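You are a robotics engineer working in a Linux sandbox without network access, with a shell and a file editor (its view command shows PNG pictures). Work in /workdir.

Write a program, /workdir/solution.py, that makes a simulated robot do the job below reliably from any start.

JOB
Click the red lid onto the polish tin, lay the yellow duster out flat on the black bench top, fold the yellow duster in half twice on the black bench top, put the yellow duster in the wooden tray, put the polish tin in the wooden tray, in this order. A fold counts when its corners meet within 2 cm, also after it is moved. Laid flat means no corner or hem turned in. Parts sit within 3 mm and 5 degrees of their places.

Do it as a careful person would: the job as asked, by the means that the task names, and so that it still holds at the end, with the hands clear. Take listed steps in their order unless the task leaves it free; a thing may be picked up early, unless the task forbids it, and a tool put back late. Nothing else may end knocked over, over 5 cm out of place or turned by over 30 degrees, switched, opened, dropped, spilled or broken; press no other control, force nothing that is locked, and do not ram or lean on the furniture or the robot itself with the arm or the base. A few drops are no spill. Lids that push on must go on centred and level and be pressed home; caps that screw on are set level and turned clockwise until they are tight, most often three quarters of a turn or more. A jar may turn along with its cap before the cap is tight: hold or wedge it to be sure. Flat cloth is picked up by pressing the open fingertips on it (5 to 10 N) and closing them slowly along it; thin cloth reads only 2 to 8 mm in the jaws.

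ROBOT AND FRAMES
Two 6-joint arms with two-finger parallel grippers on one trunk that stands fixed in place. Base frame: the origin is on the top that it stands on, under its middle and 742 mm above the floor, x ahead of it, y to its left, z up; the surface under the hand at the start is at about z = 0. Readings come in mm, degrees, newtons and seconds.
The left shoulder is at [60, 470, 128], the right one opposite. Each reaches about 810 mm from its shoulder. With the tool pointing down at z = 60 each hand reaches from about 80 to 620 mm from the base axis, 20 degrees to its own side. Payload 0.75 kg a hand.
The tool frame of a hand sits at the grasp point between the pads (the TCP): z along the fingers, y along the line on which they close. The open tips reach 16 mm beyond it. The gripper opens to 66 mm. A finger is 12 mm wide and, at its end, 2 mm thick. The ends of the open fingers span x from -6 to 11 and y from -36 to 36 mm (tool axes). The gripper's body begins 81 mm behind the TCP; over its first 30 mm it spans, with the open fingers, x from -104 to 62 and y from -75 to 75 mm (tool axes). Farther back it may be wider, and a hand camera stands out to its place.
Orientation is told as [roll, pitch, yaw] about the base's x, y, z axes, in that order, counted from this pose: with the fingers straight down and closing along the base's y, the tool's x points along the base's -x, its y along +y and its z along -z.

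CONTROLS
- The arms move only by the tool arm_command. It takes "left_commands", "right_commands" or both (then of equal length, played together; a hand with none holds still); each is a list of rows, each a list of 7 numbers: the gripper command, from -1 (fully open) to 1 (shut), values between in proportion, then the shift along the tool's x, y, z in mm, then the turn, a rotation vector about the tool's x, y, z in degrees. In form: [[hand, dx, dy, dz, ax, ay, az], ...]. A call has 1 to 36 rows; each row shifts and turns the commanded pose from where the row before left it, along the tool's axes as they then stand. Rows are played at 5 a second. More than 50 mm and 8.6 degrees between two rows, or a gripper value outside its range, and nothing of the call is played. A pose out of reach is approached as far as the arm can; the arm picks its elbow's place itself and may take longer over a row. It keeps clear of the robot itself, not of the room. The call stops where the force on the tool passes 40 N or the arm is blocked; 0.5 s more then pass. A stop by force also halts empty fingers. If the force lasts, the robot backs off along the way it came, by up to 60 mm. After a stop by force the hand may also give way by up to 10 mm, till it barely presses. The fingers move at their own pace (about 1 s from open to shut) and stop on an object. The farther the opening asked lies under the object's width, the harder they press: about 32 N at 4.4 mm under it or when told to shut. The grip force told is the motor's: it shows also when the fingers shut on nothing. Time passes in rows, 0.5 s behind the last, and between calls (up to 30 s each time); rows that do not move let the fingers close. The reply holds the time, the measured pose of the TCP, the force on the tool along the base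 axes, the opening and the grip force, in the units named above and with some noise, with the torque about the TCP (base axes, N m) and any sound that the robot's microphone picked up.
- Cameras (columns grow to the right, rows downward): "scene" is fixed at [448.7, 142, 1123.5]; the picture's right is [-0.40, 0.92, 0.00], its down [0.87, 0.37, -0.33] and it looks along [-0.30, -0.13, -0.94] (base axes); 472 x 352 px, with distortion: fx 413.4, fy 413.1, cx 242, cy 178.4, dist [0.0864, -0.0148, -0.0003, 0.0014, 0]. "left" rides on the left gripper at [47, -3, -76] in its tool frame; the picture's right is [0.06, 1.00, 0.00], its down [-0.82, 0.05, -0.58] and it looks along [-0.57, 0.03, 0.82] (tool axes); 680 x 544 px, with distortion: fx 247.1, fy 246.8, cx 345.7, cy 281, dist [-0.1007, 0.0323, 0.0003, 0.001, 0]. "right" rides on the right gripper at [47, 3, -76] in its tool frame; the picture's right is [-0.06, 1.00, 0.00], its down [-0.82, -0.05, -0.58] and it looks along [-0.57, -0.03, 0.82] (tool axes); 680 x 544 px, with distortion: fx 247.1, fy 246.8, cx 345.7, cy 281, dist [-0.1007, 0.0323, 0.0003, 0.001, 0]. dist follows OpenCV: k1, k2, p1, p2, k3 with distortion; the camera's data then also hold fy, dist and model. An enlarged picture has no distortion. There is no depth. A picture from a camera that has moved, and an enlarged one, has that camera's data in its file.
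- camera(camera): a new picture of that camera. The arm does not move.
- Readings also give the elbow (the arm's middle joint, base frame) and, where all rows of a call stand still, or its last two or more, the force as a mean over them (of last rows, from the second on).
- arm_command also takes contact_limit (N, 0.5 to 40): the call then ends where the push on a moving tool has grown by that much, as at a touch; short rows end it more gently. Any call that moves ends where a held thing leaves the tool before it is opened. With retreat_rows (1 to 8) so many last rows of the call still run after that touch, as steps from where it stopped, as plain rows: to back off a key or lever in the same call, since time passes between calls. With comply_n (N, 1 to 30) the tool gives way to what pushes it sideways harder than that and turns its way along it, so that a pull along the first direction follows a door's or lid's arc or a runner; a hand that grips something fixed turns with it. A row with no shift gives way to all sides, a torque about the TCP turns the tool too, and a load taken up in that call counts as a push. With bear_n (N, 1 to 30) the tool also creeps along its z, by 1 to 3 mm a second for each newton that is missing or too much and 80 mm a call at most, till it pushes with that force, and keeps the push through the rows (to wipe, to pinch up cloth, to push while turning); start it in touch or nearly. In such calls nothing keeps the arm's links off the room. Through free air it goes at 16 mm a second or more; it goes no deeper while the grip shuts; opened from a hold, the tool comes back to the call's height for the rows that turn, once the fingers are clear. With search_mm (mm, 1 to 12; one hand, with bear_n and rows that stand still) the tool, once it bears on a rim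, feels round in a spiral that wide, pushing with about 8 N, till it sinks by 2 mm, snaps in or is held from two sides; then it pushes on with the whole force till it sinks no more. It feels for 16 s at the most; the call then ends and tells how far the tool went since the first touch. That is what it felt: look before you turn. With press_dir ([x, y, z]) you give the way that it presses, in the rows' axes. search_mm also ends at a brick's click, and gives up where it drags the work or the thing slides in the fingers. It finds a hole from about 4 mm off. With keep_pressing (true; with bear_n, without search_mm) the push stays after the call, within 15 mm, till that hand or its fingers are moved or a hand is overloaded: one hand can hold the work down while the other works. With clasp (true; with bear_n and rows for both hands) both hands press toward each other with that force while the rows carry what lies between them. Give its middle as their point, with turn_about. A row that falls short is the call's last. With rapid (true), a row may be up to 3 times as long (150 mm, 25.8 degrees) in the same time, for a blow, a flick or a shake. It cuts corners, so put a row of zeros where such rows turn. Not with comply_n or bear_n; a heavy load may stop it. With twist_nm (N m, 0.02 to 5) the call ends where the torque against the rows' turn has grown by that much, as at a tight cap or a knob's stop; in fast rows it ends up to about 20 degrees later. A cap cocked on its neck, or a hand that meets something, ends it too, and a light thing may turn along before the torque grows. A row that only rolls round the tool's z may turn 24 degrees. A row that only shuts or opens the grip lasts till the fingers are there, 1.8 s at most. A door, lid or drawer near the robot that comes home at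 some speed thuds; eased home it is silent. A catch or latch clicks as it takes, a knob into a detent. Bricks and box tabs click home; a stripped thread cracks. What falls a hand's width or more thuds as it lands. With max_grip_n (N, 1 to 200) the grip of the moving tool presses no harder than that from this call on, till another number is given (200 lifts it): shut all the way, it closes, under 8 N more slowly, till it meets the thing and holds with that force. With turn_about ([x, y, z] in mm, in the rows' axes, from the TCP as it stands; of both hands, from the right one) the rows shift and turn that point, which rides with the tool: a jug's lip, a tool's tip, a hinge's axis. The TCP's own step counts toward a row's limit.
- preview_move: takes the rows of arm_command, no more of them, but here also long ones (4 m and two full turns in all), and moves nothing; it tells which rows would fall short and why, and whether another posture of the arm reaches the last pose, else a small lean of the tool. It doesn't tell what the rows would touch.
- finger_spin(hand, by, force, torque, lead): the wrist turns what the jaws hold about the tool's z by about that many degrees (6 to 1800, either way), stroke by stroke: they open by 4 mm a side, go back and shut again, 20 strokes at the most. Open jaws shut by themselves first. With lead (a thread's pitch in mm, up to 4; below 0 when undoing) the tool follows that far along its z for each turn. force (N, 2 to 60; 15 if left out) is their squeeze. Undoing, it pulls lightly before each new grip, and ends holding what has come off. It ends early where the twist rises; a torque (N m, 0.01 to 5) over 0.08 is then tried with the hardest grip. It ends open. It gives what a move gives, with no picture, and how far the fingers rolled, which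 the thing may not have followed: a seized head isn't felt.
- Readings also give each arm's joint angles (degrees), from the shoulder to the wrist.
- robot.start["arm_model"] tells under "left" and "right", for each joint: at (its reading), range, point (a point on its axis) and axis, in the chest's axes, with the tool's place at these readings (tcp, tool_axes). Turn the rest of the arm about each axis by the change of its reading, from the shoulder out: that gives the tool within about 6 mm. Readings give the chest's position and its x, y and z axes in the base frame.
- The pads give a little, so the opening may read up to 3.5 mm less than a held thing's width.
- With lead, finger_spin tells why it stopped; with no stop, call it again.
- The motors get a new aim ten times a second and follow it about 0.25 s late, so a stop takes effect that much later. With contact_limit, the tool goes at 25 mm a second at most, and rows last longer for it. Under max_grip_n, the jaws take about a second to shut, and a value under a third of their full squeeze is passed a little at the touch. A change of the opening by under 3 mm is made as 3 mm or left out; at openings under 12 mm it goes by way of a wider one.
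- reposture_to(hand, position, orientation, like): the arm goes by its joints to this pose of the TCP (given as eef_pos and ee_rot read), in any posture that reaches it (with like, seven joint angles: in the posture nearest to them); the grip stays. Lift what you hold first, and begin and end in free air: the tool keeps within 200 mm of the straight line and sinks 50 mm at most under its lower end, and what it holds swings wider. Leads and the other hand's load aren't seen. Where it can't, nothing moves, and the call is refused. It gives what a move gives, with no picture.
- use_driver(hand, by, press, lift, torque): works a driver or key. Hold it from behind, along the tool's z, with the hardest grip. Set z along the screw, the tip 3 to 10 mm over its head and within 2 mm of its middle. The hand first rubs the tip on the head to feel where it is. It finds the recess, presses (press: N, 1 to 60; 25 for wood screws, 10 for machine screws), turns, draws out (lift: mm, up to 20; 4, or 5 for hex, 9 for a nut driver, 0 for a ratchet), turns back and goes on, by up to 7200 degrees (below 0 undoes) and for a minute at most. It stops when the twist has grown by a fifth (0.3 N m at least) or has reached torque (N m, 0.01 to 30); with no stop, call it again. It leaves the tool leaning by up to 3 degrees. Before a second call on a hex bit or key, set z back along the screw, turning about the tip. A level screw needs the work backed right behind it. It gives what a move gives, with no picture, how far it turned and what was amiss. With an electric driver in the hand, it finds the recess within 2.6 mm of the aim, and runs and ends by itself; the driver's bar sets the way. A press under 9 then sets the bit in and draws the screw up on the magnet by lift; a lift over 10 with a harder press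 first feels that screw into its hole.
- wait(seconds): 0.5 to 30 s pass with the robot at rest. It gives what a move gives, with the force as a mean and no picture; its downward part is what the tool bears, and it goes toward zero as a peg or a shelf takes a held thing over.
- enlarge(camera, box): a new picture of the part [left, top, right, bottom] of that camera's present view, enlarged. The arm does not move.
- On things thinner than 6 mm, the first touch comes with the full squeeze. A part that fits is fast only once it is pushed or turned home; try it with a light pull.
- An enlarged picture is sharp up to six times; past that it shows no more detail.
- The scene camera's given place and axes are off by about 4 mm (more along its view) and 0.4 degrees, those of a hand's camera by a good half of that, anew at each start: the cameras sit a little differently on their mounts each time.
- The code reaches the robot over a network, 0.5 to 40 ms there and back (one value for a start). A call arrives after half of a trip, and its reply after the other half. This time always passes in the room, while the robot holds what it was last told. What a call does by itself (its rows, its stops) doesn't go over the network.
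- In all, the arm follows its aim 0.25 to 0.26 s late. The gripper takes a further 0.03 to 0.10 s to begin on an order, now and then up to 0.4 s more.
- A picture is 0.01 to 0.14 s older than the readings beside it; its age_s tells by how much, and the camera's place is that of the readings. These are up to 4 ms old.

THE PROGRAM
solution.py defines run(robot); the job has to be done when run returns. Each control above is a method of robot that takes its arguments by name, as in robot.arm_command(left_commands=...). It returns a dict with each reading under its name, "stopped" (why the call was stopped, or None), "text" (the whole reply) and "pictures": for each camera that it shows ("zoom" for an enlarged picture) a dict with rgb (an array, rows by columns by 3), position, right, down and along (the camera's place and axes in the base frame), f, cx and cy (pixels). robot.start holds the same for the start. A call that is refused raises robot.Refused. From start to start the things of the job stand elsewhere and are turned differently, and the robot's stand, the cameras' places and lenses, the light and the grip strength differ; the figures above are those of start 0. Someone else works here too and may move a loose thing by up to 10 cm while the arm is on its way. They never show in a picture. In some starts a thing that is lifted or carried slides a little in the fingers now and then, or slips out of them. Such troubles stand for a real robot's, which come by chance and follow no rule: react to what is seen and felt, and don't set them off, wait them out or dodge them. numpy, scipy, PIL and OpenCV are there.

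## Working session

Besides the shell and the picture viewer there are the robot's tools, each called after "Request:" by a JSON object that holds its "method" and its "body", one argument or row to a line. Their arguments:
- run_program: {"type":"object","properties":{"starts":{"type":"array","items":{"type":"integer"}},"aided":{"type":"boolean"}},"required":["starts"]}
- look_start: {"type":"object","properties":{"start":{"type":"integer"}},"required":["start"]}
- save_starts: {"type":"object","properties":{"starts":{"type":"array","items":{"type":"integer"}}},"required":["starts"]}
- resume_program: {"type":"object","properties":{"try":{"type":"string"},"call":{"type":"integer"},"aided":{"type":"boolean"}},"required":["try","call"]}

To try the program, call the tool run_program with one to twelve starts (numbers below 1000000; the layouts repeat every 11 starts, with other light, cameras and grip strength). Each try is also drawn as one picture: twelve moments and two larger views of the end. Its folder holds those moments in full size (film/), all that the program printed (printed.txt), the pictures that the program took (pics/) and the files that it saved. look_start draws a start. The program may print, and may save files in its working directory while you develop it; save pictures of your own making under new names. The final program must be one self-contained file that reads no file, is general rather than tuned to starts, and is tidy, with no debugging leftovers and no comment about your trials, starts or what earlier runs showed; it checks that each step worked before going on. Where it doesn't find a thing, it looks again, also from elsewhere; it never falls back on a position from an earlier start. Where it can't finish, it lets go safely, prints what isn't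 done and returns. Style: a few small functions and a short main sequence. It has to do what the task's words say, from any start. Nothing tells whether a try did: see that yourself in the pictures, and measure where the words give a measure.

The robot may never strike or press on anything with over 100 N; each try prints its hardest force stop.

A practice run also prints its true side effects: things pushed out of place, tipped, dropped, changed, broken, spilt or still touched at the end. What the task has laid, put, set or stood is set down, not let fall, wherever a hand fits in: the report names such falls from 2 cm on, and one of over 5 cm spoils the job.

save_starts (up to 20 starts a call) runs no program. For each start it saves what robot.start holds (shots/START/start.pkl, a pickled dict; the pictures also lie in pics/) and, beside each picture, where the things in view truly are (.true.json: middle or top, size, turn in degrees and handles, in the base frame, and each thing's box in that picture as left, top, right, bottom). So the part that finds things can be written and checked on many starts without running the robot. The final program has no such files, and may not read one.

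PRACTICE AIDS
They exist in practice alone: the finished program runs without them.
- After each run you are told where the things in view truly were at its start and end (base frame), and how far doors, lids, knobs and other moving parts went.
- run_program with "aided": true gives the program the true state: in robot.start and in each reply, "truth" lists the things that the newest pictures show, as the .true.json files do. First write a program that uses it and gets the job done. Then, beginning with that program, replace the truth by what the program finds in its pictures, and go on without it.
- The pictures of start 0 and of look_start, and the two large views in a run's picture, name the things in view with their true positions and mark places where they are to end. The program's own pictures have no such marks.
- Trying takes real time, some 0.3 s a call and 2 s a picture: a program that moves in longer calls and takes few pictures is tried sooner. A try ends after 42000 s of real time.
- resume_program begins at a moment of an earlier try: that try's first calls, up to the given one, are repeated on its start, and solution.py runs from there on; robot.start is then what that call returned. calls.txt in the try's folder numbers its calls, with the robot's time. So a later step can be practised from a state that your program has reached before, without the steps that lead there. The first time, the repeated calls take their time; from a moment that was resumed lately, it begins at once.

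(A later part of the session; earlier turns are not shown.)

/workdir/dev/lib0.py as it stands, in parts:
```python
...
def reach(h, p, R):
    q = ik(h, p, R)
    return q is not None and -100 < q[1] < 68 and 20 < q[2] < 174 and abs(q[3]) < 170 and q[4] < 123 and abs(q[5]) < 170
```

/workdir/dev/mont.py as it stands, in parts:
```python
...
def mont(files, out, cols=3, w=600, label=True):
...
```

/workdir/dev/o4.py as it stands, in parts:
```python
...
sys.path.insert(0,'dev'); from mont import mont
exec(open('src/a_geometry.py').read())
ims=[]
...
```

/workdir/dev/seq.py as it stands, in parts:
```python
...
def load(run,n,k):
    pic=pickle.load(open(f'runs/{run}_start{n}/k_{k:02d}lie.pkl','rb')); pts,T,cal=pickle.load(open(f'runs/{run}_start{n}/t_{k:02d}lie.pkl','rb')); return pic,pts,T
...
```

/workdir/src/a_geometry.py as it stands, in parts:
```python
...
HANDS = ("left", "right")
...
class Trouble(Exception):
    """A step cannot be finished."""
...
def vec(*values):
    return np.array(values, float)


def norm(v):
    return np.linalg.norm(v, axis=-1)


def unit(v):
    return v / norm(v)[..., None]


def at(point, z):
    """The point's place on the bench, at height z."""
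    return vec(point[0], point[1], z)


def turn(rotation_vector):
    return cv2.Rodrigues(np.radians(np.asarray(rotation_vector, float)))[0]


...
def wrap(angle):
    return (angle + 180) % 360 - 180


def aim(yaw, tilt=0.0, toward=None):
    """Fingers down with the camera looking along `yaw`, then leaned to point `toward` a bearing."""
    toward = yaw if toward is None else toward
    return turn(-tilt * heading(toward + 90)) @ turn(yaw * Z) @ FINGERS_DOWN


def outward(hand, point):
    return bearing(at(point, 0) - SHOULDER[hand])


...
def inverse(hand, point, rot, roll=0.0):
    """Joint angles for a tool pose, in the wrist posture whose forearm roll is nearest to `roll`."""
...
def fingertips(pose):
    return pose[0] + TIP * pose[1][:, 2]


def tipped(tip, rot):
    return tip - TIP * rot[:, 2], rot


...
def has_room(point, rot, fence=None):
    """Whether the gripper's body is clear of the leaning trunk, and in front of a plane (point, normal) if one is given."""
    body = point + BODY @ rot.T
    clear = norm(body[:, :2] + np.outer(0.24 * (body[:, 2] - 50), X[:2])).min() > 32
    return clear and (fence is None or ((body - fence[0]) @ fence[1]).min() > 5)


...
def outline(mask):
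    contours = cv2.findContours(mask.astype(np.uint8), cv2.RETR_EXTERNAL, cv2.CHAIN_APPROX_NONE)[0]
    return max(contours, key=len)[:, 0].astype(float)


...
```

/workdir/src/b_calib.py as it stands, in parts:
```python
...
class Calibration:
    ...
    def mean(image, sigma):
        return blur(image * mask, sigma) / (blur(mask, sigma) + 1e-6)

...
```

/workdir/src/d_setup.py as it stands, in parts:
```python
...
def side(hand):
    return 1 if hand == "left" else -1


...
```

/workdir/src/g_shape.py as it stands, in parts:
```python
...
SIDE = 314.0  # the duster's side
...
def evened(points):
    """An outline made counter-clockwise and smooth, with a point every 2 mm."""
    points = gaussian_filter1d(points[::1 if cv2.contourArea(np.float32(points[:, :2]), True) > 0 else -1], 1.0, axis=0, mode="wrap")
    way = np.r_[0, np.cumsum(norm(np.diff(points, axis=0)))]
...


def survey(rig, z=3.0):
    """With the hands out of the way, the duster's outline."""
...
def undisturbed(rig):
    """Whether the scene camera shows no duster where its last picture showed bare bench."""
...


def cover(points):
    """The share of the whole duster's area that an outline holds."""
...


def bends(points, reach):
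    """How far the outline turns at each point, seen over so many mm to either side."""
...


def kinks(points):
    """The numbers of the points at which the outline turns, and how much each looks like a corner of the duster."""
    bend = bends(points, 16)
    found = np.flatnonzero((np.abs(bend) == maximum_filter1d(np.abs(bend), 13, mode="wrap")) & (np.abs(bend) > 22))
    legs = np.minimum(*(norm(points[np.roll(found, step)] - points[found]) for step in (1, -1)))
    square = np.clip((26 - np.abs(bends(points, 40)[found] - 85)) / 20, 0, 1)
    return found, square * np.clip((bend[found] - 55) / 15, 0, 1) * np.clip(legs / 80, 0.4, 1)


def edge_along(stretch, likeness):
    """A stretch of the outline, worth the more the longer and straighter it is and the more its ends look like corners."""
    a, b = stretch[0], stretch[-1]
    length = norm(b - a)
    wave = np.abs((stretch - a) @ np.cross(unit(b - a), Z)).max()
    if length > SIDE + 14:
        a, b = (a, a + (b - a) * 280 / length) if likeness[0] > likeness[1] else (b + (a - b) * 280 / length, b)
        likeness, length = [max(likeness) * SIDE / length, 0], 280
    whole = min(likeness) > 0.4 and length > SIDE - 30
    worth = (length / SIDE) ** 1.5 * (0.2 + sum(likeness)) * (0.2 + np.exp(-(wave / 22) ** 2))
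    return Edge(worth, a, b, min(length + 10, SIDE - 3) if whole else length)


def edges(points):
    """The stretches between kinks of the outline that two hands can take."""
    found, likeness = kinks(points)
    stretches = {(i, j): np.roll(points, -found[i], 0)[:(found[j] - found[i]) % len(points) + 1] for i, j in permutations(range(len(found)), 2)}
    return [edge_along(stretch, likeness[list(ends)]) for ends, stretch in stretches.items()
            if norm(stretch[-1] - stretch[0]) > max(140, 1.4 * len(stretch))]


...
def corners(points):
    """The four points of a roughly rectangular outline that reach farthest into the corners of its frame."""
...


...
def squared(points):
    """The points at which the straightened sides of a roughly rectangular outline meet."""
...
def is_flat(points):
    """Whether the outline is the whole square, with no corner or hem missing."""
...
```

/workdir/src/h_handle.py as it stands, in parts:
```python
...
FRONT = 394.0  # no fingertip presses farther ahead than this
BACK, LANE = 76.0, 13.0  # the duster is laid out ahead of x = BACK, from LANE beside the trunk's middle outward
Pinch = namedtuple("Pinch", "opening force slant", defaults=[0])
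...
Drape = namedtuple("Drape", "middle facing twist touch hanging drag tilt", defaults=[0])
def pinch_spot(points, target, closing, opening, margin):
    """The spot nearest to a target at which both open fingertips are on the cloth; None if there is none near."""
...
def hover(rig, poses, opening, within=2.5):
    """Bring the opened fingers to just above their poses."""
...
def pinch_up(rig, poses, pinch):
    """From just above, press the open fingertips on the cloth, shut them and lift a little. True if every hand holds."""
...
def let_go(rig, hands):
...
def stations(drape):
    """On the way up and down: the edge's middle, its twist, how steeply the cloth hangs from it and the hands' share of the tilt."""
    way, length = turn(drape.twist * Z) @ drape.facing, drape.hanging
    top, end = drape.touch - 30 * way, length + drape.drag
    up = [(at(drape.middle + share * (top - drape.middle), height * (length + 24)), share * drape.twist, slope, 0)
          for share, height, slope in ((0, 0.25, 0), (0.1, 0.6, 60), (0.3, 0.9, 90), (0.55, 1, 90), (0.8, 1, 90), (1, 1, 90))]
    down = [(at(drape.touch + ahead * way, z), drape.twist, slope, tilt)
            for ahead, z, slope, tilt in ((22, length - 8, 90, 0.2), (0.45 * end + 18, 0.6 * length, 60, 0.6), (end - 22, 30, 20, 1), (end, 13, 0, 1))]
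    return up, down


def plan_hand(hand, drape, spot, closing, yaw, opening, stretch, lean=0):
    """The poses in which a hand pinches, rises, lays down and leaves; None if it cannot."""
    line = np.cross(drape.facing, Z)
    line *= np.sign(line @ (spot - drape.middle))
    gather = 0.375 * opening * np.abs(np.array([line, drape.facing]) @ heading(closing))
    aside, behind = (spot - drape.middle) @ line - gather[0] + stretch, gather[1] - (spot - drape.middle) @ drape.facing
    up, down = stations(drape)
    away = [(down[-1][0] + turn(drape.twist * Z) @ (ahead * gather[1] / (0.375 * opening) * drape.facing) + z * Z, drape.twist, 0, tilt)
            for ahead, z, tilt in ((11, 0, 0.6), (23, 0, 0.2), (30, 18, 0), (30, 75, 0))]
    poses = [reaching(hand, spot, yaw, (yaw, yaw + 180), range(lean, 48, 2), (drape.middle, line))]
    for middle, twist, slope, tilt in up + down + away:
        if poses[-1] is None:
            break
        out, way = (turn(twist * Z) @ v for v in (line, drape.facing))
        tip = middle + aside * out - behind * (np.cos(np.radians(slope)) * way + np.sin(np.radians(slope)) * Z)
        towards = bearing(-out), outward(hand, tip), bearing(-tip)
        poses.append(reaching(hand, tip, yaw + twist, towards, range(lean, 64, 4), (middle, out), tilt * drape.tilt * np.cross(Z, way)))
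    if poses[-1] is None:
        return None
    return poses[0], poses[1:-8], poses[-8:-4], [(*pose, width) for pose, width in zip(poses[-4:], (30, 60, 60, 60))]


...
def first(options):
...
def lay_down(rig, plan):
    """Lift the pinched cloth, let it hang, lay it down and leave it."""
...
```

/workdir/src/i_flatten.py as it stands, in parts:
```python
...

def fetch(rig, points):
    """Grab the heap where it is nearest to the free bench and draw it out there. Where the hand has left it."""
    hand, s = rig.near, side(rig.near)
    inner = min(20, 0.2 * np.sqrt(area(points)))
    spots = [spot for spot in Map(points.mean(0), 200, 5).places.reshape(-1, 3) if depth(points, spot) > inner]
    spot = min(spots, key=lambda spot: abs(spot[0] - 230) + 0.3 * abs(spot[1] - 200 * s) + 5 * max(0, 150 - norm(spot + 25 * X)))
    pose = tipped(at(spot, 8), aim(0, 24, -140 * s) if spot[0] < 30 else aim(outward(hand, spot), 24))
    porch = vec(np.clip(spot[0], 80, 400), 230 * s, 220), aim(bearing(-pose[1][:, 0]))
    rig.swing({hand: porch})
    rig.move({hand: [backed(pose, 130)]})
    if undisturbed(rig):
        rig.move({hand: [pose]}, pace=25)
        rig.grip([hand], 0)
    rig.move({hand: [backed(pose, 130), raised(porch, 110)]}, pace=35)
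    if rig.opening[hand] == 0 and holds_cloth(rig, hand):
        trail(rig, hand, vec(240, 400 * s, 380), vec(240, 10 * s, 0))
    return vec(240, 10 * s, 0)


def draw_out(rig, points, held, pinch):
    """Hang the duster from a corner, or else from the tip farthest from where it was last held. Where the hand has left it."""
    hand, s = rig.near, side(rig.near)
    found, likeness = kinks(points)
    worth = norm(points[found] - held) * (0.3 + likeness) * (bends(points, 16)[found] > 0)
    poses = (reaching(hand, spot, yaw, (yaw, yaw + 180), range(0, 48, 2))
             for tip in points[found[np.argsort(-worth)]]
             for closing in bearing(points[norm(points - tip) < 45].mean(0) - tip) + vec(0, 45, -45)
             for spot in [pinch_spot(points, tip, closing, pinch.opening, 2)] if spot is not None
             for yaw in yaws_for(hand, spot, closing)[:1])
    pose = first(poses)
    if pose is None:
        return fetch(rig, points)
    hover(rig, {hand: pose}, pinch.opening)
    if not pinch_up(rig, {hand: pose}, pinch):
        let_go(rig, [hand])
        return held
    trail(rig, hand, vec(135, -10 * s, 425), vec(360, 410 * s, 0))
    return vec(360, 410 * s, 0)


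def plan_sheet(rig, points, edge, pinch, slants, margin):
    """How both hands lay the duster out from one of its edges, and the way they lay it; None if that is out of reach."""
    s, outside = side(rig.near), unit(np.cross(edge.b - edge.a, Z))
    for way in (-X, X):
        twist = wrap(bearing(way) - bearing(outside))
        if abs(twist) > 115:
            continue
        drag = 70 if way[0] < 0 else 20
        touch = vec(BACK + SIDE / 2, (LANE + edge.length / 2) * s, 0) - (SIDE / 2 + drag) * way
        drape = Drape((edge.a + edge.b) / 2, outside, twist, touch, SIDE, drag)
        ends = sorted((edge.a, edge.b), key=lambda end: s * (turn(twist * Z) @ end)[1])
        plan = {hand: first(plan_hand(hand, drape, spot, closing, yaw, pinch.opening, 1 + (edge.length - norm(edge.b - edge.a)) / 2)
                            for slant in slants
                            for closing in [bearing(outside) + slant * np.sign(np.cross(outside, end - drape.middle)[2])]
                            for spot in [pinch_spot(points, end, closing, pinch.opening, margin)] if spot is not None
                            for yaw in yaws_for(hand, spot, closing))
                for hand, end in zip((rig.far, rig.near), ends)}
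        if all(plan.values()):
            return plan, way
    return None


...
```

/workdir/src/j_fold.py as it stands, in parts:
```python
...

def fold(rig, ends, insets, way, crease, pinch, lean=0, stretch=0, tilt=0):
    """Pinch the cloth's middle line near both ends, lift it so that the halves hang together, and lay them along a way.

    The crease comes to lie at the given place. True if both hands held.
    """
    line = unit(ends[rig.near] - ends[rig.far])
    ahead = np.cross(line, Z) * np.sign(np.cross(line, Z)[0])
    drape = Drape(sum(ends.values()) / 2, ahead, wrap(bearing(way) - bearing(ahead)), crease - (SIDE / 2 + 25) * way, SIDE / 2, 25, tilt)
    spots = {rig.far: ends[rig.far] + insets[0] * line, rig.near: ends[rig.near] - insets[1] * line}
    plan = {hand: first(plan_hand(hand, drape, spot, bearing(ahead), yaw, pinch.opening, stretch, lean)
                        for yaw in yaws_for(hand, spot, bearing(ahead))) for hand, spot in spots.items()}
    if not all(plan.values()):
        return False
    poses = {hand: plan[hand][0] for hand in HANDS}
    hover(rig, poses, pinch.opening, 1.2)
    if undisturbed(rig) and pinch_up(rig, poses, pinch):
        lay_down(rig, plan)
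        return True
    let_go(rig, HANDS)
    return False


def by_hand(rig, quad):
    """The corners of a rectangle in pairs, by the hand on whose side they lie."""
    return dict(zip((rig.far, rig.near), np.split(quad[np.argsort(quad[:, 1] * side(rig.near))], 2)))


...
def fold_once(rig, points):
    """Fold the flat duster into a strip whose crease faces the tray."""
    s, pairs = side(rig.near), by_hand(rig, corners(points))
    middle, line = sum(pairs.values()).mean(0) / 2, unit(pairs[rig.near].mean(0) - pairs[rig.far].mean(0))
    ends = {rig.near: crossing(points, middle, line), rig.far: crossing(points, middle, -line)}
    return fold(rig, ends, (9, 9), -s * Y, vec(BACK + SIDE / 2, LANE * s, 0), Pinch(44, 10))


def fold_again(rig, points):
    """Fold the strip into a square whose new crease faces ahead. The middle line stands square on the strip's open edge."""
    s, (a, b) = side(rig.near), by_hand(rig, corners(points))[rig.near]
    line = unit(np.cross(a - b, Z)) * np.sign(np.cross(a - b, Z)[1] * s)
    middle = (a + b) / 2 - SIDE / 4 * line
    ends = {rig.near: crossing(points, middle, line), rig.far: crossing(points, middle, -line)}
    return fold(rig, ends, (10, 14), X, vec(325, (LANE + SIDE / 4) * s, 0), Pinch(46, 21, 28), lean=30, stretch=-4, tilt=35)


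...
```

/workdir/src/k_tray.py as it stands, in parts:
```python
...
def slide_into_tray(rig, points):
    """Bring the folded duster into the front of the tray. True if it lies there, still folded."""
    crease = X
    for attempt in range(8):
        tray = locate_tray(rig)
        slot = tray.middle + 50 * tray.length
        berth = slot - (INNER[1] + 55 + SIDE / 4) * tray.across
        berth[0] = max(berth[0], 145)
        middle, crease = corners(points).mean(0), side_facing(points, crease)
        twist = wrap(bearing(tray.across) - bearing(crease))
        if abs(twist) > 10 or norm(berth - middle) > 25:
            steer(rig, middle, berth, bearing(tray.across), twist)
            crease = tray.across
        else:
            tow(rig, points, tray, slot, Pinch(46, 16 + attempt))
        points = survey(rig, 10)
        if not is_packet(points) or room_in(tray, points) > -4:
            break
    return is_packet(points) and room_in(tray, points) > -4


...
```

```bash
cd /workdir; python3 - <<'E'
p='src/g_shape.py'; s=open(p).read()
s=s.replace('''    square = np.clip((26 - np.abs(bends(points, 40)[found] - 85)) / 20, 0, 1)
    return found, square * np.clip((bend[found] - 55) / 15, 0, 1) * np.clip(legs / 80, 0.4, 1)''','''    square = np.interp(bends(points, 40)[found], (52, 78, 95, 135), (0, 1, 1, 0))
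    return found, square * np.interp(bend[found], (40, 68), (0, 1)) * np.interp(legs, (30, 80), (0.6, 1))''')
open(p,'w').write(s)

p='src/h_handle.py'; s=open(p).read()
s=s.replace('''BACK, LANE = 76.0, 13.0  # the duster is laid out ahead of x = BACK, from LANE beside the trunk's middle outward''','''BACK, LANE = 76.0, 26.0  # the duster is laid out ahead of x = BACK, from LANE beside the trunk's middle outward''')
s=s.replace('''            for ahead, z, slope, tilt in ((22, length - 8, 90, 0.2), (0.45 * end + 18, 0.6 * length, 60, 0.6), (end - 22, 30, 20, 1), (end, 13, 0, 1))]''',
'''            for ahead, z, slope, tilt in ((22, length - 12, 90, 0.2), (22 + 0.35 * length, 0.8 * length, 75, 0.4),
                                          (0.72 * end, 0.44 * length, 50, 0.8), (end - 22, 30, 20, 1), (end, 13, 0, 1))]''')
s=s.replace('''    if poses[-1] is None:
        return None
    return poses[0], poses[1:-8], poses[-8:-4], [(*pose, width) for pose, width in zip(poses[-4:], (30, 60, 60, 60))]''',
'''    if poses[-1] is None or np.abs(np.diff([inverse(hand, *pose) for pose in poses], axis=0)).max() > 90:
        return None
    return poses[0], poses[1:1 + len(up)], poses[1 + len(up):-4], [(*pose, width) for pose, width in zip(poses[-4:], (30, 60, 60, 60))]''')
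open(p,'w').write(s)

p='src/a_geometry.py'; s=open(p).read()
s=s.replace(".min() > 32\n",".min() > 42\n")
open(p,'w').write(s)

p='src/i_flatten.py'; s=open(p).read()
s=s.replace("def fetch(rig, points):","def fetch(rig, points, height):").replace("pose = tipped(at(spot, 8), aim(0, 24","pose = tipped(at(spot, height), aim(0, 24").replace("return fetch(rig, points)\n","return fetch(rig, points, 6)\n")
a=s.index('def plan_sheet')
s=s[:a]+'''def sheet_drape(rig, edge, way):
    """How the duster is lifted by an edge and laid down along a way. Backward it is drawn over the bench's front."""
    outside, drag = unit(np.cross(edge.b - edge.a, Z)), 70 if way[0] < 0 else 24
    touch = vec(BACK + SIDE / 2, (LANE + edge.length / 2) * side(rig.near), 0) - (SIDE / 2 + drag) * way
    return Drape((edge.a + edge.b) / 2, outside, wrap(bearing(way) - bearing(outside)), touch, SIDE, drag)


def choices(rig, points, laid, repeats):
    """Each edge with each way of laying it down and their worth, the best first.

    A short edge that was held last is seldom a hem, and a turned-in hem stays in as long as it runs along the way.
    """
    found = []
    for edge in edges(points):
        for way, weight in ((-X, 1.0), (X, 0.7)):
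            drape = sheet_drape(rig, edge, way)
            weight *= np.interp(edge.length, (270, 300), (0.35, 0.8)) if drape.facing @ laid > 0.85 else 1
            weight *= 0.75 ** repeats if abs(drape.twist) < 45 else 1
            found += [(edge.worth * weight, edge, drape)] * int(abs(drape.twist) < 125)
    return sorted(found, key=lambda choice: -choice[0])


def plan_sheet(rig, points, edge, drape, opening, margin):
    """The poses of both hands, which close along the corners' diagonals where they can; None if that is out of reach."""
    ends = sorted((edge.a, edge.b), key=lambda end: side(rig.near) * (turn(drape.twist * Z) @ end)[1])
    plan = {}
    for hand, end in zip((rig.far, rig.near), ends):
        plan[hand] = first(plan_hand(hand, drape, spot, closing, yaw, opening, 1 + (edge.length - norm(edge.b - edge.a)) / 2)
                           for slant in (45, 65, 90, -45, 0)
                           for closing in [bearing(drape.facing) + slant * np.sign(np.cross(drape.facing, end - drape.middle)[2])]
                           for spot in [pinch_spot(points, end, closing, opening, margin)] if spot is not None
                           for yaw in yaws_for(hand, spot, closing))
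        if plan[hand] is None:
            return None
    return plan, drape


def lift_and_lay(rig, plan, pinch):
    """Pinch the cloth with both hands and lay it down as planned. True if both held."""
    poses = {hand: plan[hand][0] for hand in HANDS}
    hover(rig, poses, pinch.opening, 1.5)
    if undisturbed(rig) and pinch_up(rig, poses, pinch):
        lay_down(rig, plan)
        return True
    let_go(rig, HANDS)
    return False


def lay_out(rig):
    """Hang the duster from ever better tips and edges till it lies flat. Its outline."""
    held, laid, drawn, misses, repeats = np.zeros(3), np.zeros(3), False, 0, 0
    for number in range(45):
        points = survey(rig)
        if number and is_flat(points):
            return points
        if not 60 < points[:, 0].mean() < 400:
            held, laid, drawn = fetch(rig, survey(rig, 20), 11 - 3 * (number % 3)), np.zeros(3), False
            continue
        pinch = Pinch(44 + 3 * (misses % 4), 11 + 2 * (misses % 3))
        least = 0.03 if drawn or cover(points) > 0.6 else 0.3
        found = first(plan_sheet(rig, points, edge, drape, pinch.opening, 4 + 2 * (misses % 4))
                      for worth, edge, drape in choices(rig, points, laid, repeats)[misses // 3:][:8] if worth > least)
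        if found is None:
            before, held = held, draw_out(rig, points, held, pinch)
            laid, drawn, misses, repeats = np.zeros(3), held is not before, (misses + 1) * (held is before), 0
        elif lift_and_lay(rig, found[0], pinch):
            laid = turn(found[1].twist * Z) @ found[1].facing
            held, drawn, misses, repeats = found[1].touch + SIDE * laid, False, 0, (repeats + 1) * (abs(found[1].twist) < 45)
        else:
            misses += 1
    raise Trouble("the duster does not come to lie flat")
'''
open(p,'w').write(s)

p='src/j_fold.py'; s=open(p).read()
a=s.index('def fold('); b=s.index('def by_hand')
s=s[:a]+'''def fold(rig, ends, insets, way, crease, drag, pinch, lean=0, stretch=0, tilt=0):
    """Pinch the cloth's middle line near both ends, lift it so that the halves hang together, and lay them along a way.

    The crease comes to lie at the given place, once the loose ends have been drawn straight over a length `drag`.
    """
    line = unit(ends[rig.near] - ends[rig.far])
    ahead = np.cross(line, Z) * np.sign(np.cross(line, Z) @ (way + 0.5 * X))
    drape = Drape(sum(ends.values()) / 2, ahead, wrap(bearing(way) - bearing(ahead)), crease - (SIDE / 2 + drag) * way, SIDE / 2, drag, tilt)
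    spots = {rig.far: ends[rig.far] + insets[0] * line, rig.near: ends[rig.near] - insets[1] * line}
    plan = {hand: first(plan_hand(hand, drape, spot, bearing(ahead), yaw, pinch.opening, stretch, lean)
                        for yaw in yaws_for(hand, spot, bearing(ahead))) for hand, spot in spots.items()}
    return all(plan.values()) and lift_and_lay(rig, plan, pinch)


'''+s[b:]
s=s.replace("by_hand(rig, corners(points))\n    middle","by_hand(rig, squared(points))\n    middle").replace("vec(BACK + SIDE / 2, LANE * s, 0), Pinch(44, 10))","vec(BACK + SIDE / 2 + 4, 13 * s, 0), 50, Pinch(44, 10))")
s=s.replace("whose new crease faces ahead","whose new crease faces the robot").replace("X, vec(325, (LANE + SIDE / 4) * s, 0), Pinch(46, 21, 28)","-X, vec(170, (13 + SIDE / 4) * s, 0), 165, Pinch(46, 21, 28)")
open(p,'w').write(s)
p='src/k_tray.py'; s=open(p).read()
s=s.replace("    crease = X\n","    crease = -X\n"); open(p,'w').write(s)
E
cat > dev/o14.py <<'E'
import sys,time; sys.path.insert(0,'dev'); from seq import *
exec(open('src/i_flatten.py').read())
run=sys.argv[1]; ims=[]
for item in sys.argv[2:]:
    n,ks=item.split(':')
    for k in map(int,ks.split(',')):
        pic,pts,T=load(run,n,k); m=int(n)%11==7; rig=type('R',(),{'near':'left' if m else 'right','far':'right' if m else 'left'})
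        log=open(f'runs/{run}_start{n}/log.txt').read(); t=time.time(); ch=choices(rig,pts,np.zeros(3),0); lab='none'; g=[]
        for r,(w,e,d) in enumerate(ch[:8]):
            f=plan_sheet(rig,pts,e,d,44,4)
            if f: lab=f"#{r} {w:.2f}/{ch[0][0]:.2f} {'-x' if d.drag>50 else '+x'} {d.twist:.0f}"; g=[(*fingertips(p[0])[:2],bearing(p[0][1][:,1]),2) for p in f[0].values()]; break
        ims.append(top(pic,T,step=2.5,half=250,label=f'{n}:{k} '+lab,grips=g,s=-1 if m else 1)); print(f'{time.time()-t:.1f}',end=' ')
mont(ims,'v/a.png',10,200)
E
python3 dev/o14.py 035 1:3,4,5,6,7,8,10,11,12,13,14,15,17,18,20 0:4,5,6,8,9,10,11,12,14,16,17 2:3,4,5,6,9,10,11 6:4,5,7,8,10,11 16:4,5,7,9,10,13,17 4:5,6,7,8,9,10,12 8:5,6,12,13,14,15,17,19,20,22 7:5,7,8,9 9:4,7,10
```

```text
0.4 0.6 0.1 0.2 0.3 2.0 0.1 0.7 0.1 1.0 1.1 0.2 0.2 0.2 0.7 0.5 0.5 0.3 0.5 0.5 0.3 0.2 0.4 0.2 0.2 0.4 0.4 0.2 0.2 0.2 0.6 0.1 0.2 0.4 0.3 0.5 0.2 0.1 0.6 0.5 0.7 0.3 0.2 0.2 0.7 0.3 0.2 0.3 0.1 0.4 0.2 0.2 0.2 0.2 0.2 0.3 0.6 0.2 0.7 0.7 0.3 0.9 0.1 0.2 0.2 0.2 0.3 0.3 0.1 0.3 
```

View /workdir/v/a.png

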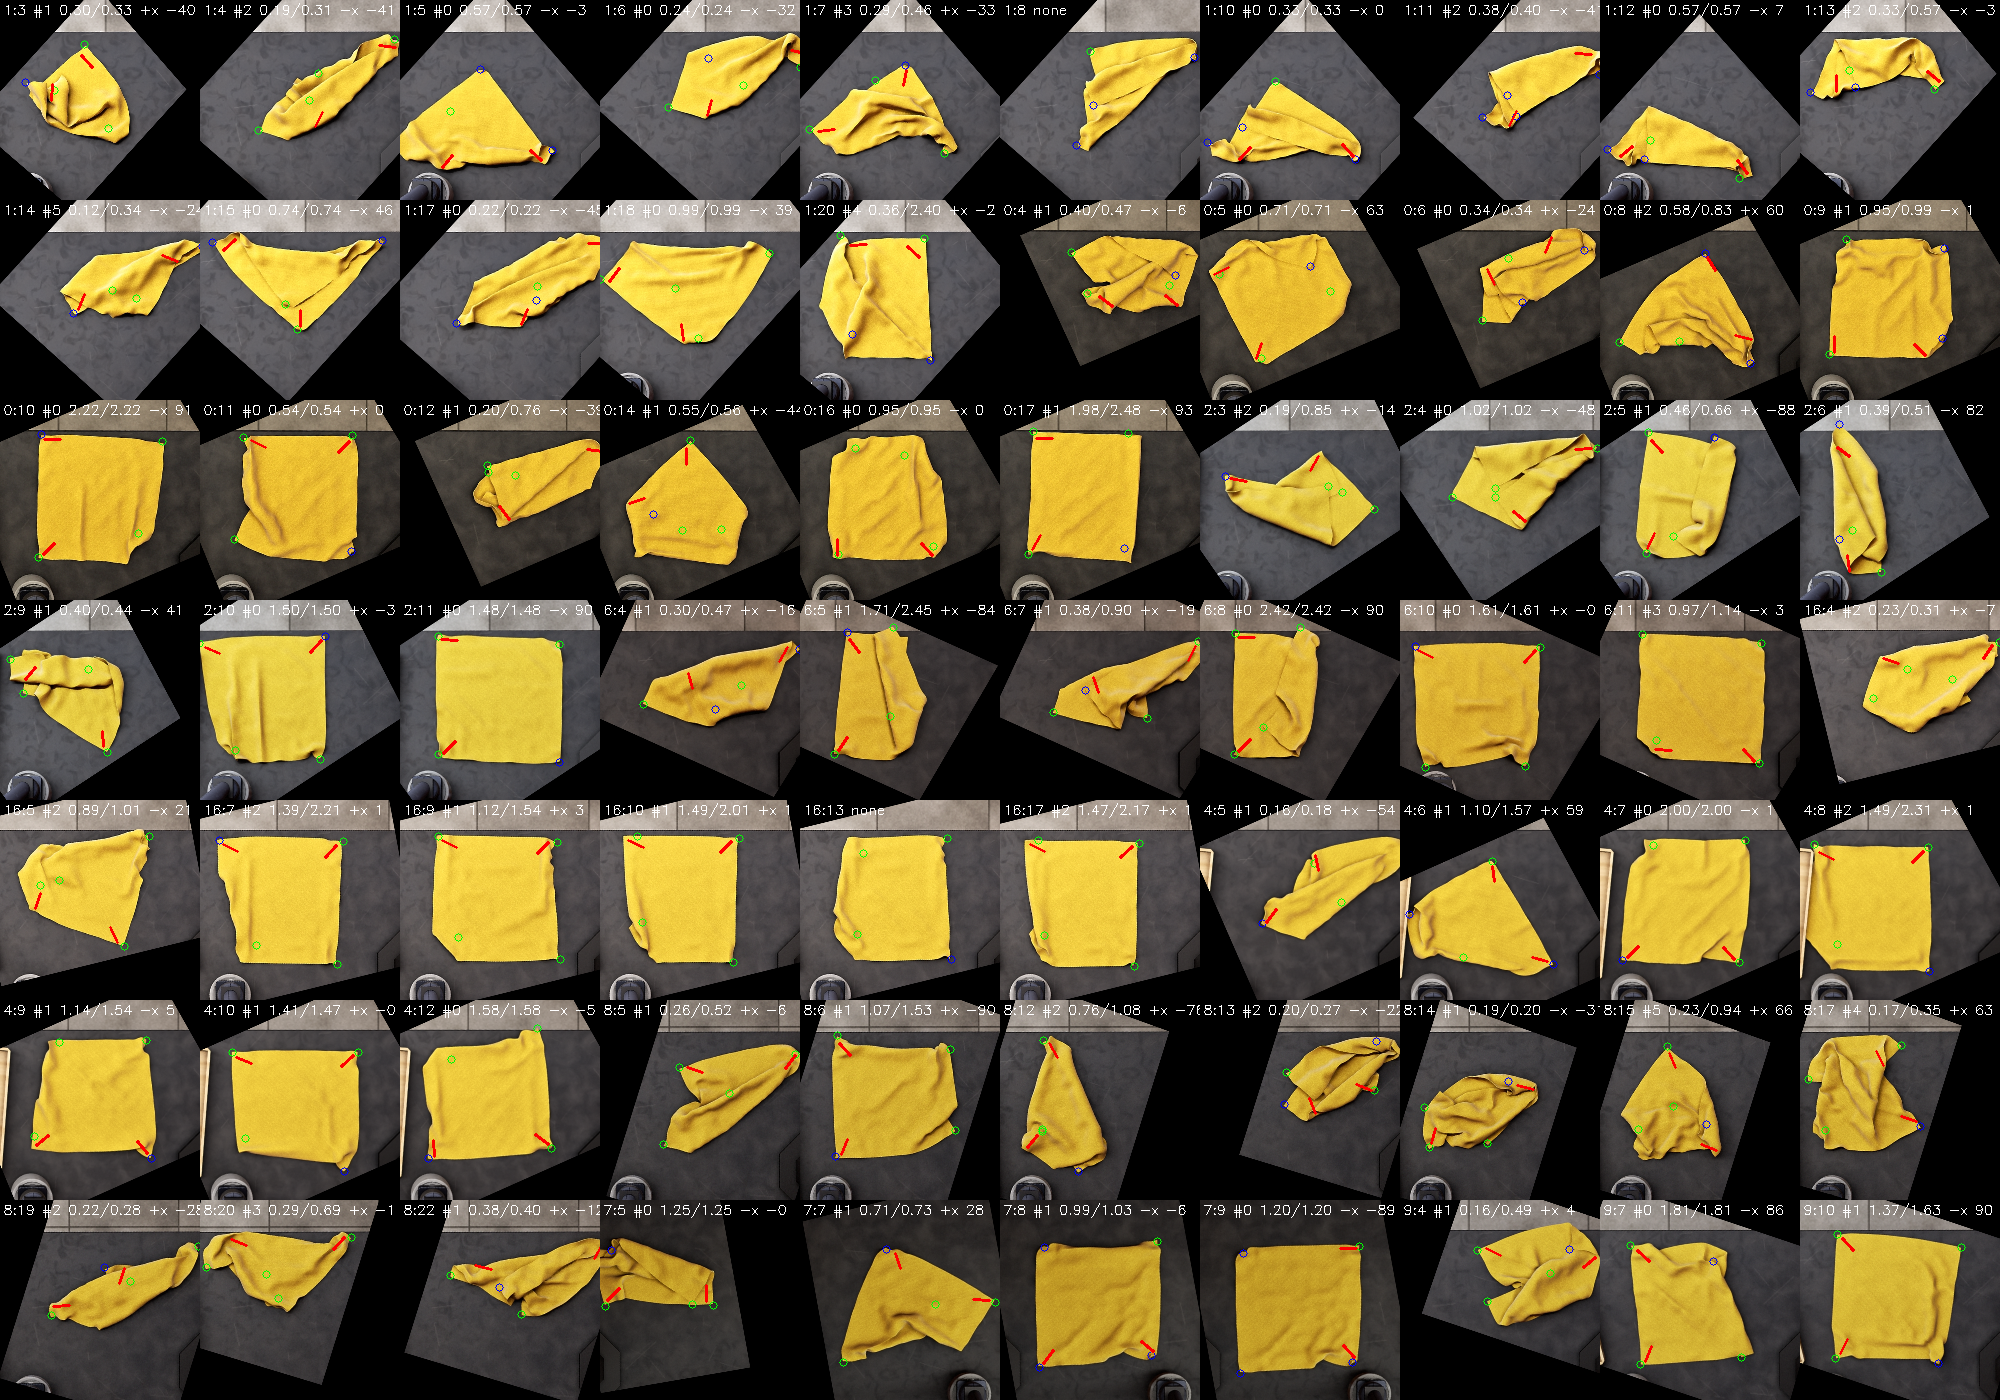

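```bash
cd /workdir; cat > dev/o15.py <<'E'
import sys,time,glob; exec(''.join(open(f).read() for f in sorted(glob.glob('src/[a-l]_*.py'))))
np.set_printoptions(precision=0,suppress=True,linewidth=200)
def rect(c,w,h,a=0):
    Q=[c+turn(a*Z)@vec(i*w/2,j*h/2,0) for i,j in((1,1),(-1,1),(-1,-1),(1,-1))]
    return evened(np.concatenate([np.linspace(Q[k-1],Q[k],120,endpoint=False) for k in range(4)]))
rig=type('R',(),{'near':'right','far':'left'}); pts=rect(vec(233,-182,0),310,310)
old=reaching; trace=[]
def reaching(hand,spot,yaw,*a,**k):
    p=old(hand,spot,yaw,*a,**k); trace.append((hand,spot,yaw,p)); return p
for w,e,d in choices(rig,pts,np.zeros(3),0):
    if e.a[1]+e.b[1]<-600: continue
    print('edge',e.a,e.b,'twist',round(d.twist),d.drag)
    ends=sorted((e.a,e.b),key=lambda end:-(turn(d.twist*Z)@end)[1])
    for hand,end in zip(('left','right'),ends):
        closing=bearing(d.facing)+45*np.sign(np.cross(d.facing,end-d.middle)[2]); spot=pinch_spot(pts,end,closing,44,4)
        for yaw in yaws_for(hand,spot,closing):
            trace.clear(); p=plan_hand(hand,d,spot,closing,yaw,44,1)
            print('  ',hand,round(wrap(yaw)),'ok' if p else f'fail {len(trace)} {trace[-1][1]}',' '.join(f'{np.degrees(np.arccos(-t[3][1][2,2])):.0f}/{inverse(hand,*t[3])[5]:.0f}' for t in trace if t[3]))
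E
python3 dev/o15.py
```

```text
edge [ 80. -28.   0.] [  80. -336.    0.] twist 0 70
   left -135 fail 15 [ 89. -62.  31.] 2/51 8/51 8/54 24/61 36/70 48/78 60/84 48/80 28/73 8/61 8/53 8/51 8/50 8/49
   left 45 ok 0/-130 0/-129 4/-126 24/-119 36/-110 48/-102 60/-96 48/-100 28/-107 0/-120 0/-127 0/-130 0/-130 0/-131 0/-132 0/-132
   right 135 ok 2/-64 8/-67 8/-74 8/-89 8/-103 8/-111 16/-113 8/-113 8/-108 8/-93 8/-75 8/-68 8/-64 8/-61 8/-58 8/-57
   right -45 ok 0/120 0/117 0/110 0/95 0/80 0/71 8/66 0/69 0/76 0/94 0/112 0/118 0/121 0/123 0/125 0/125
edge [387. -28.   0.] [ 80. -28.   0.] twist 90 70
   left -45 fail 3 [380. -43. 172.] 6/-15 16/-16
   left 135 fail 1 [363. -52.   0.] 
   right 45 ok 2/41 8/45 8/29 8/-2 8/-46 8/-87 16/-113 8/-113 8/-108 8/-93 8/-76 8/-68 8/-65 8/-61 8/-59 8/-58
   right -135 fail 16 [  90. -302.   88.] 0/-141 0/-142 0/-156 44/-158 0/134 0/94 8/66 0/69 0/76 0/94 0/112 0/118 0/120 0/123 0/125 0/125
edge [ 387. -336.    0.] [387. -28.   0.] twist 0 24
   left -45 fail 7 [ 22. -62. 302.] 6/-16 12/-16 20/-18 28/-23 28/-31 24/-41
   left 135 fail 7 [ 22. -62. 302.] 22/159 48/-155 56/-155 28/157 28/149 24/139
   right 45 ok 2/-18 12/-27 12/-22 12/-13 12/3 12/31 12/60 12/39 12/3 12/-19 12/-30 12/-32 12/-32 12/-33 12/-32 12/-29
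   right -135 fail 16 [ 376. -301.   88.] 6/159 8/157 12/158 24/159 40/159 0/-147 0/-122 0/-140 36/157 16/157 8/156 4/160 4/159 4/159 4/159 4/160
edge [387. -28.   0.] [ 80. -28.   0.] twist -90 24
   left -135 fail 5 [ 39. -21. 302.] 0/50 0/51 0/58 44/72
   left 45 fail 7 [ 22. -61. 302.] 2/-131 8/-133 44/-122 12/-108 16/-88 20/-67
   right 135 ok 2/-82 12/-85 12/-73 12/-53 12/-27 12/11 12/60 12/39 12/3 12/-19 12/-30 12/-32 12/-32 12/-33 12/-32 12/-29
   right -45 fail 16 [ 375. -301.   88.] 0/99 0/99 0/110 0/130 0/158 48/159 0/-122 0/-140 36/157 16/157 8/156 4/160 4/159 4/159 4/159 4/160
edge [ 277. -138.    0.] [  80. -336.    0.] twist 45 70
   left 0 fail 1 [ 277. -138.    0.] 
   left -180 fail 1 [ 277. -138.    0.] 
   right 90 ok 16/-36 20/-3 20/-29 20/-62 20/-87 20/-102 28/-111 20/-112 20/-110 20/-98 20/-81 20/-71 20/-66 20/-60 20/-56 20/-54
   right -90 ok 4/159 0/157 0/145 0/123 0/100 0/82 12/70 0/73 0/81 0/100 0/118 0/124 0/126 0/129 0/130 0/130
edge [ 189. -138.    0.] [ 387. -336.    0.] twist -45 70
   left -90 fail 11 [109. -37.  26.] 12/14 20/9 28/20 44/31 48/56 52/71 60/85 48/82 24/73 4/60
   left 90 fail 16 [ 66. -37.  88.] 30/-159 48/156 28/-160 44/-149 48/-124 52/-109 60/-95 48/-98 24/-107 0/-121 4/-127 12/-125 16/-125 16/-126 16/-127 12/-130
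   right 0 ok 0/27 0/29 0/32 0/39 0/50 4/61 12/70 0/73 0/81 0/100 0/118 0/124 0/126 0/128 0/130 0/130
   right 180 fail 2 [ 379. -293.   84.] 16/-160
edge [ 189. -226.    0.] [387. -28.   0.] twist 45 24
   left -90 fail 7 [ 22. -62. 314.] 16/37 20/36 36/30 28/8 28/-12 24/-33
   left 90 fail 5 [178. -51. 314.] 2/-149 8/-151 16/-158 52/-157
   right 0 ok 0/62 4/65 4/62 4/57 4/55 4/56 4/58 4/40 4/8 4/-11 4/-19 4/-21 4/-22 4/-22 4/-22 4/-21
   right -180 fail 16 [ 400. -295.   88.] 0/-118 0/-116 0/-119 0/-124 0/-125 0/-124 0/-123 0/-140 36/160 16/157 8/156 4/159 4/158 4/158 4/158 4/159
edge [ 277. -226.    0.] [ 80. -28.   0.] twist -45 24
   left 0 fail 1 [ 90. -55.   0.] 
   left 180 fail 1 [ 90. -55.   0.] 
   right 90 ok 0/-42 4/-44 4/-36 4/-20 4/2 4/31 4/58 4/40 4/8 4/-11 4/-19 4/-21 4/-22 4/-22 4/-22 4/-21
   right -90 fail 16 [ 400. -295.   88.] 0/138 0/140 0/147 4/160 40/157 0/-148 0/-123 0/-140 36/160 16/157 8/156 4/159 4/158 4/158 4/158 4/159
```

```bash
cd /workdir; python3 - <<'E'
p='src/g_shape.py'; s=open(p).read()
s=s.replace("likeness, length = [max(likeness) * SIDE / length, 0], 280","likeness, length = [0.5 * max(likeness), 0], 280")
s=s.replace("(length / SIDE) ** 1.5 * (0.2 + sum(likeness)) * (0.2 + np.exp(-(wave / 22) ** 2))","length / SIDE * (0.2 + sum(likeness)) * (0.15 + np.exp(-(wave / (8 + 0.04 * length)) ** 2))")
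s=s.replace("max(140, 1.4 * len(stretch))","max(135, 1.5 * len(stretch))")
open(p,'w').write(s)
p='src/h_handle.py'; s=open(p).read()
s=s.replace('''        towards = bearing(-out), outward(hand, tip), bearing(-tip)
        poses.append(reaching(hand, tip, yaw + twist, towards, range(lean, 64, 4), (middle, out), tilt * drape.tilt * np.cross(Z, way)))
''','''        towards = [bearing(-out), *(outward(hand, tip) + vec(0, -35, 35)), bearing(-tip)]
        poses.append(first(reaching(hand, tip, yaw + twist + slack, towards, range(lean, 64, 4), (middle, out), tilt * drape.tilt * np.cross(Z, way))
                           for slack in (0, -20, 20)))
''')
s=s.replace("top, end = drape.touch - 30 * way, length + drape.drag","top, end = drape.touch - 15 * way, length + drape.drag")
open(p,'w').write(s)
p='src/i_flatten.py'; s=open(p).read()
s=s.replace("0.75 ** repeats","0.6 ** repeats"); open(p,'w').write(s)
E
python3 dev/o15.py; python3 dev/o14.py 035 1:3,4,5,6,7,8,10,11,12,13,14,15,17,18,20 0:4,5,6,8,9,10,11,12,14,16,17 2:3,4,5,6,9,10,11 6:4,5,7,8,10,11 16:4,5,7,9,10,13,17 4:5,6,7,8,9,10,12 8:5,6,12,13,14,15,17,19,20,22 7:5,7,8,9 9:4,7,10
```

```text
edge [ 80. -28.   0.] [  80. -336.    0.] twist 0 70
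   left -135 ok 2/51 8/51 8/54 24/61 36/69 48/77 60/83 48/80 28/73 8/61 8/53 8/51 8/50 8/49 12/54 8/48
   left 45 ok 0/-130 0/-129 4/-127 24/-119 36/-111 48/-103 60/-97 48/-100 28/-107 0/-120 0/-127 0/-130 0/-130 0/-131 0/-132 0/-132
   right 135 ok 2/-64 8/-67 8/-74 8/-88 8/-102 8/-110 8/-113 8/-113 8/-108 8/-93 8/-75 8/-68 8/-64 8/-61 8/-58 8/-57
   right -45 ok 0/120 0/117 0/111 0/96 0/80 0/72 4/67 0/69 0/76 0/94 0/112 0/118 0/121 0/123 0/125 0/125
edge [387. -28.   0.] [ 80. -28.   0.] twist 90 70
   left -45 ok 6/-15 16/-16 20/-22 36/-36 48/-56 52/-78 60/-97 48/-100 28/-107 0/-120 0/-127 0/-129 0/-130 0/-131 0/-132 0/-132
   left 135 fail 1 [363. -52.   0.] 
   right 45 ok 2/41 8/45 8/29 8/-2 8/-45 8/-86 8/-113 8/-113 8/-108 8/-93 8/-76 8/-68 8/-65 8/-61 8/-59 8/-58
   right -135 fail 16 [  90. -302.   88.] 0/-141 0/-142 0/-156 36/158 0/135 0/95 4/67 0/69 0/76 0/94 0/112 0/118 0/120 0/123 0/125 0/125
edge [ 387. -336.    0.] [387. -28.   0.] twist 0 24
   left -45 ok 6/-16 12/-16 20/-18 28/-22 28/-30 24/-40 28/-46 20/-43 12/-32 12/-21 12/-14 12/-13 12/-12 12/-12 12/-14 16/-14
   left 135 ok 22/159 16/160 24/158 28/158 28/150 24/140 44/145 20/138 12/148 8/158 12/158 16/158 16/159 16/160 20/158 24/158
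   right 45 ok 2/-18 12/-27 12/-22 12/-14 12/1 12/26 12/55 12/39 12/3 12/-19 12/-30 12/-32 12/-32 12/-33 12/-32 12/-29
   right -135 fail 16 [ 376. -301.   88.] 6/159 8/157 12/158 24/158 28/-157 0/-151 0/-127 0/-140 16/-158 16/157 8/156 4/160 4/159 4/159 4/159 4/160
edge [387. -28.   0.] [ 80. -28.   0.] twist -90 24
   left -135 ok 0/50 0/51 0/58 12/74 16/93 36/123 44/145 20/138 12/148 8/158 12/158 16/158 16/159 16/160 20/158 24/158
   left 45 ok 2/-131 8/-133 40/-122 12/-107 16/-87 20/-66 28/-46 16/-43 12/-32 8/-22 8/-16 12/-13 12/-12 12/-12 12/-14 16/-14
   right 135 ok 2/-82 12/-85 12/-73 12/-53 12/-28 12/7 12/55 12/39 12/3 12/-19 12/-30 12/-32 12/-32 12/-33 12/-32 12/-29
   right -45 fail 16 [ 375. -301.   88.] 0/99 0/99 0/110 0/129 0/156 16/-160 0/-127 0/-140 16/-158 16/157 8/156 4/160 4/159 4/159 4/159 4/160
0.4 0.4 0.2 0.4 0.5 0.1 0.1 0.1 0.1 0.2 0.2 0.1 0.4 0.1 0.7 0.2 0.1 0.1 0.2 0.2 0.1 0.1 0.2 0.2 0.2 0.1 0.4 0.2 0.5 0.4 0.2 0.1 0.1 0.2 0.1 0.2 0.1 0.1 0.3 0.2 1.4 0.6 0.3 0.5 0.7 0.5 0.3 0.3 0.2 0.6 0.2 0.2 0.1 0.1 0.1 0.1 0.3 0.2 0.2 0.4 0.5 0.3 0.1 0.2 0.3 0.3 0.1 0.1 0.1 0.5 
```

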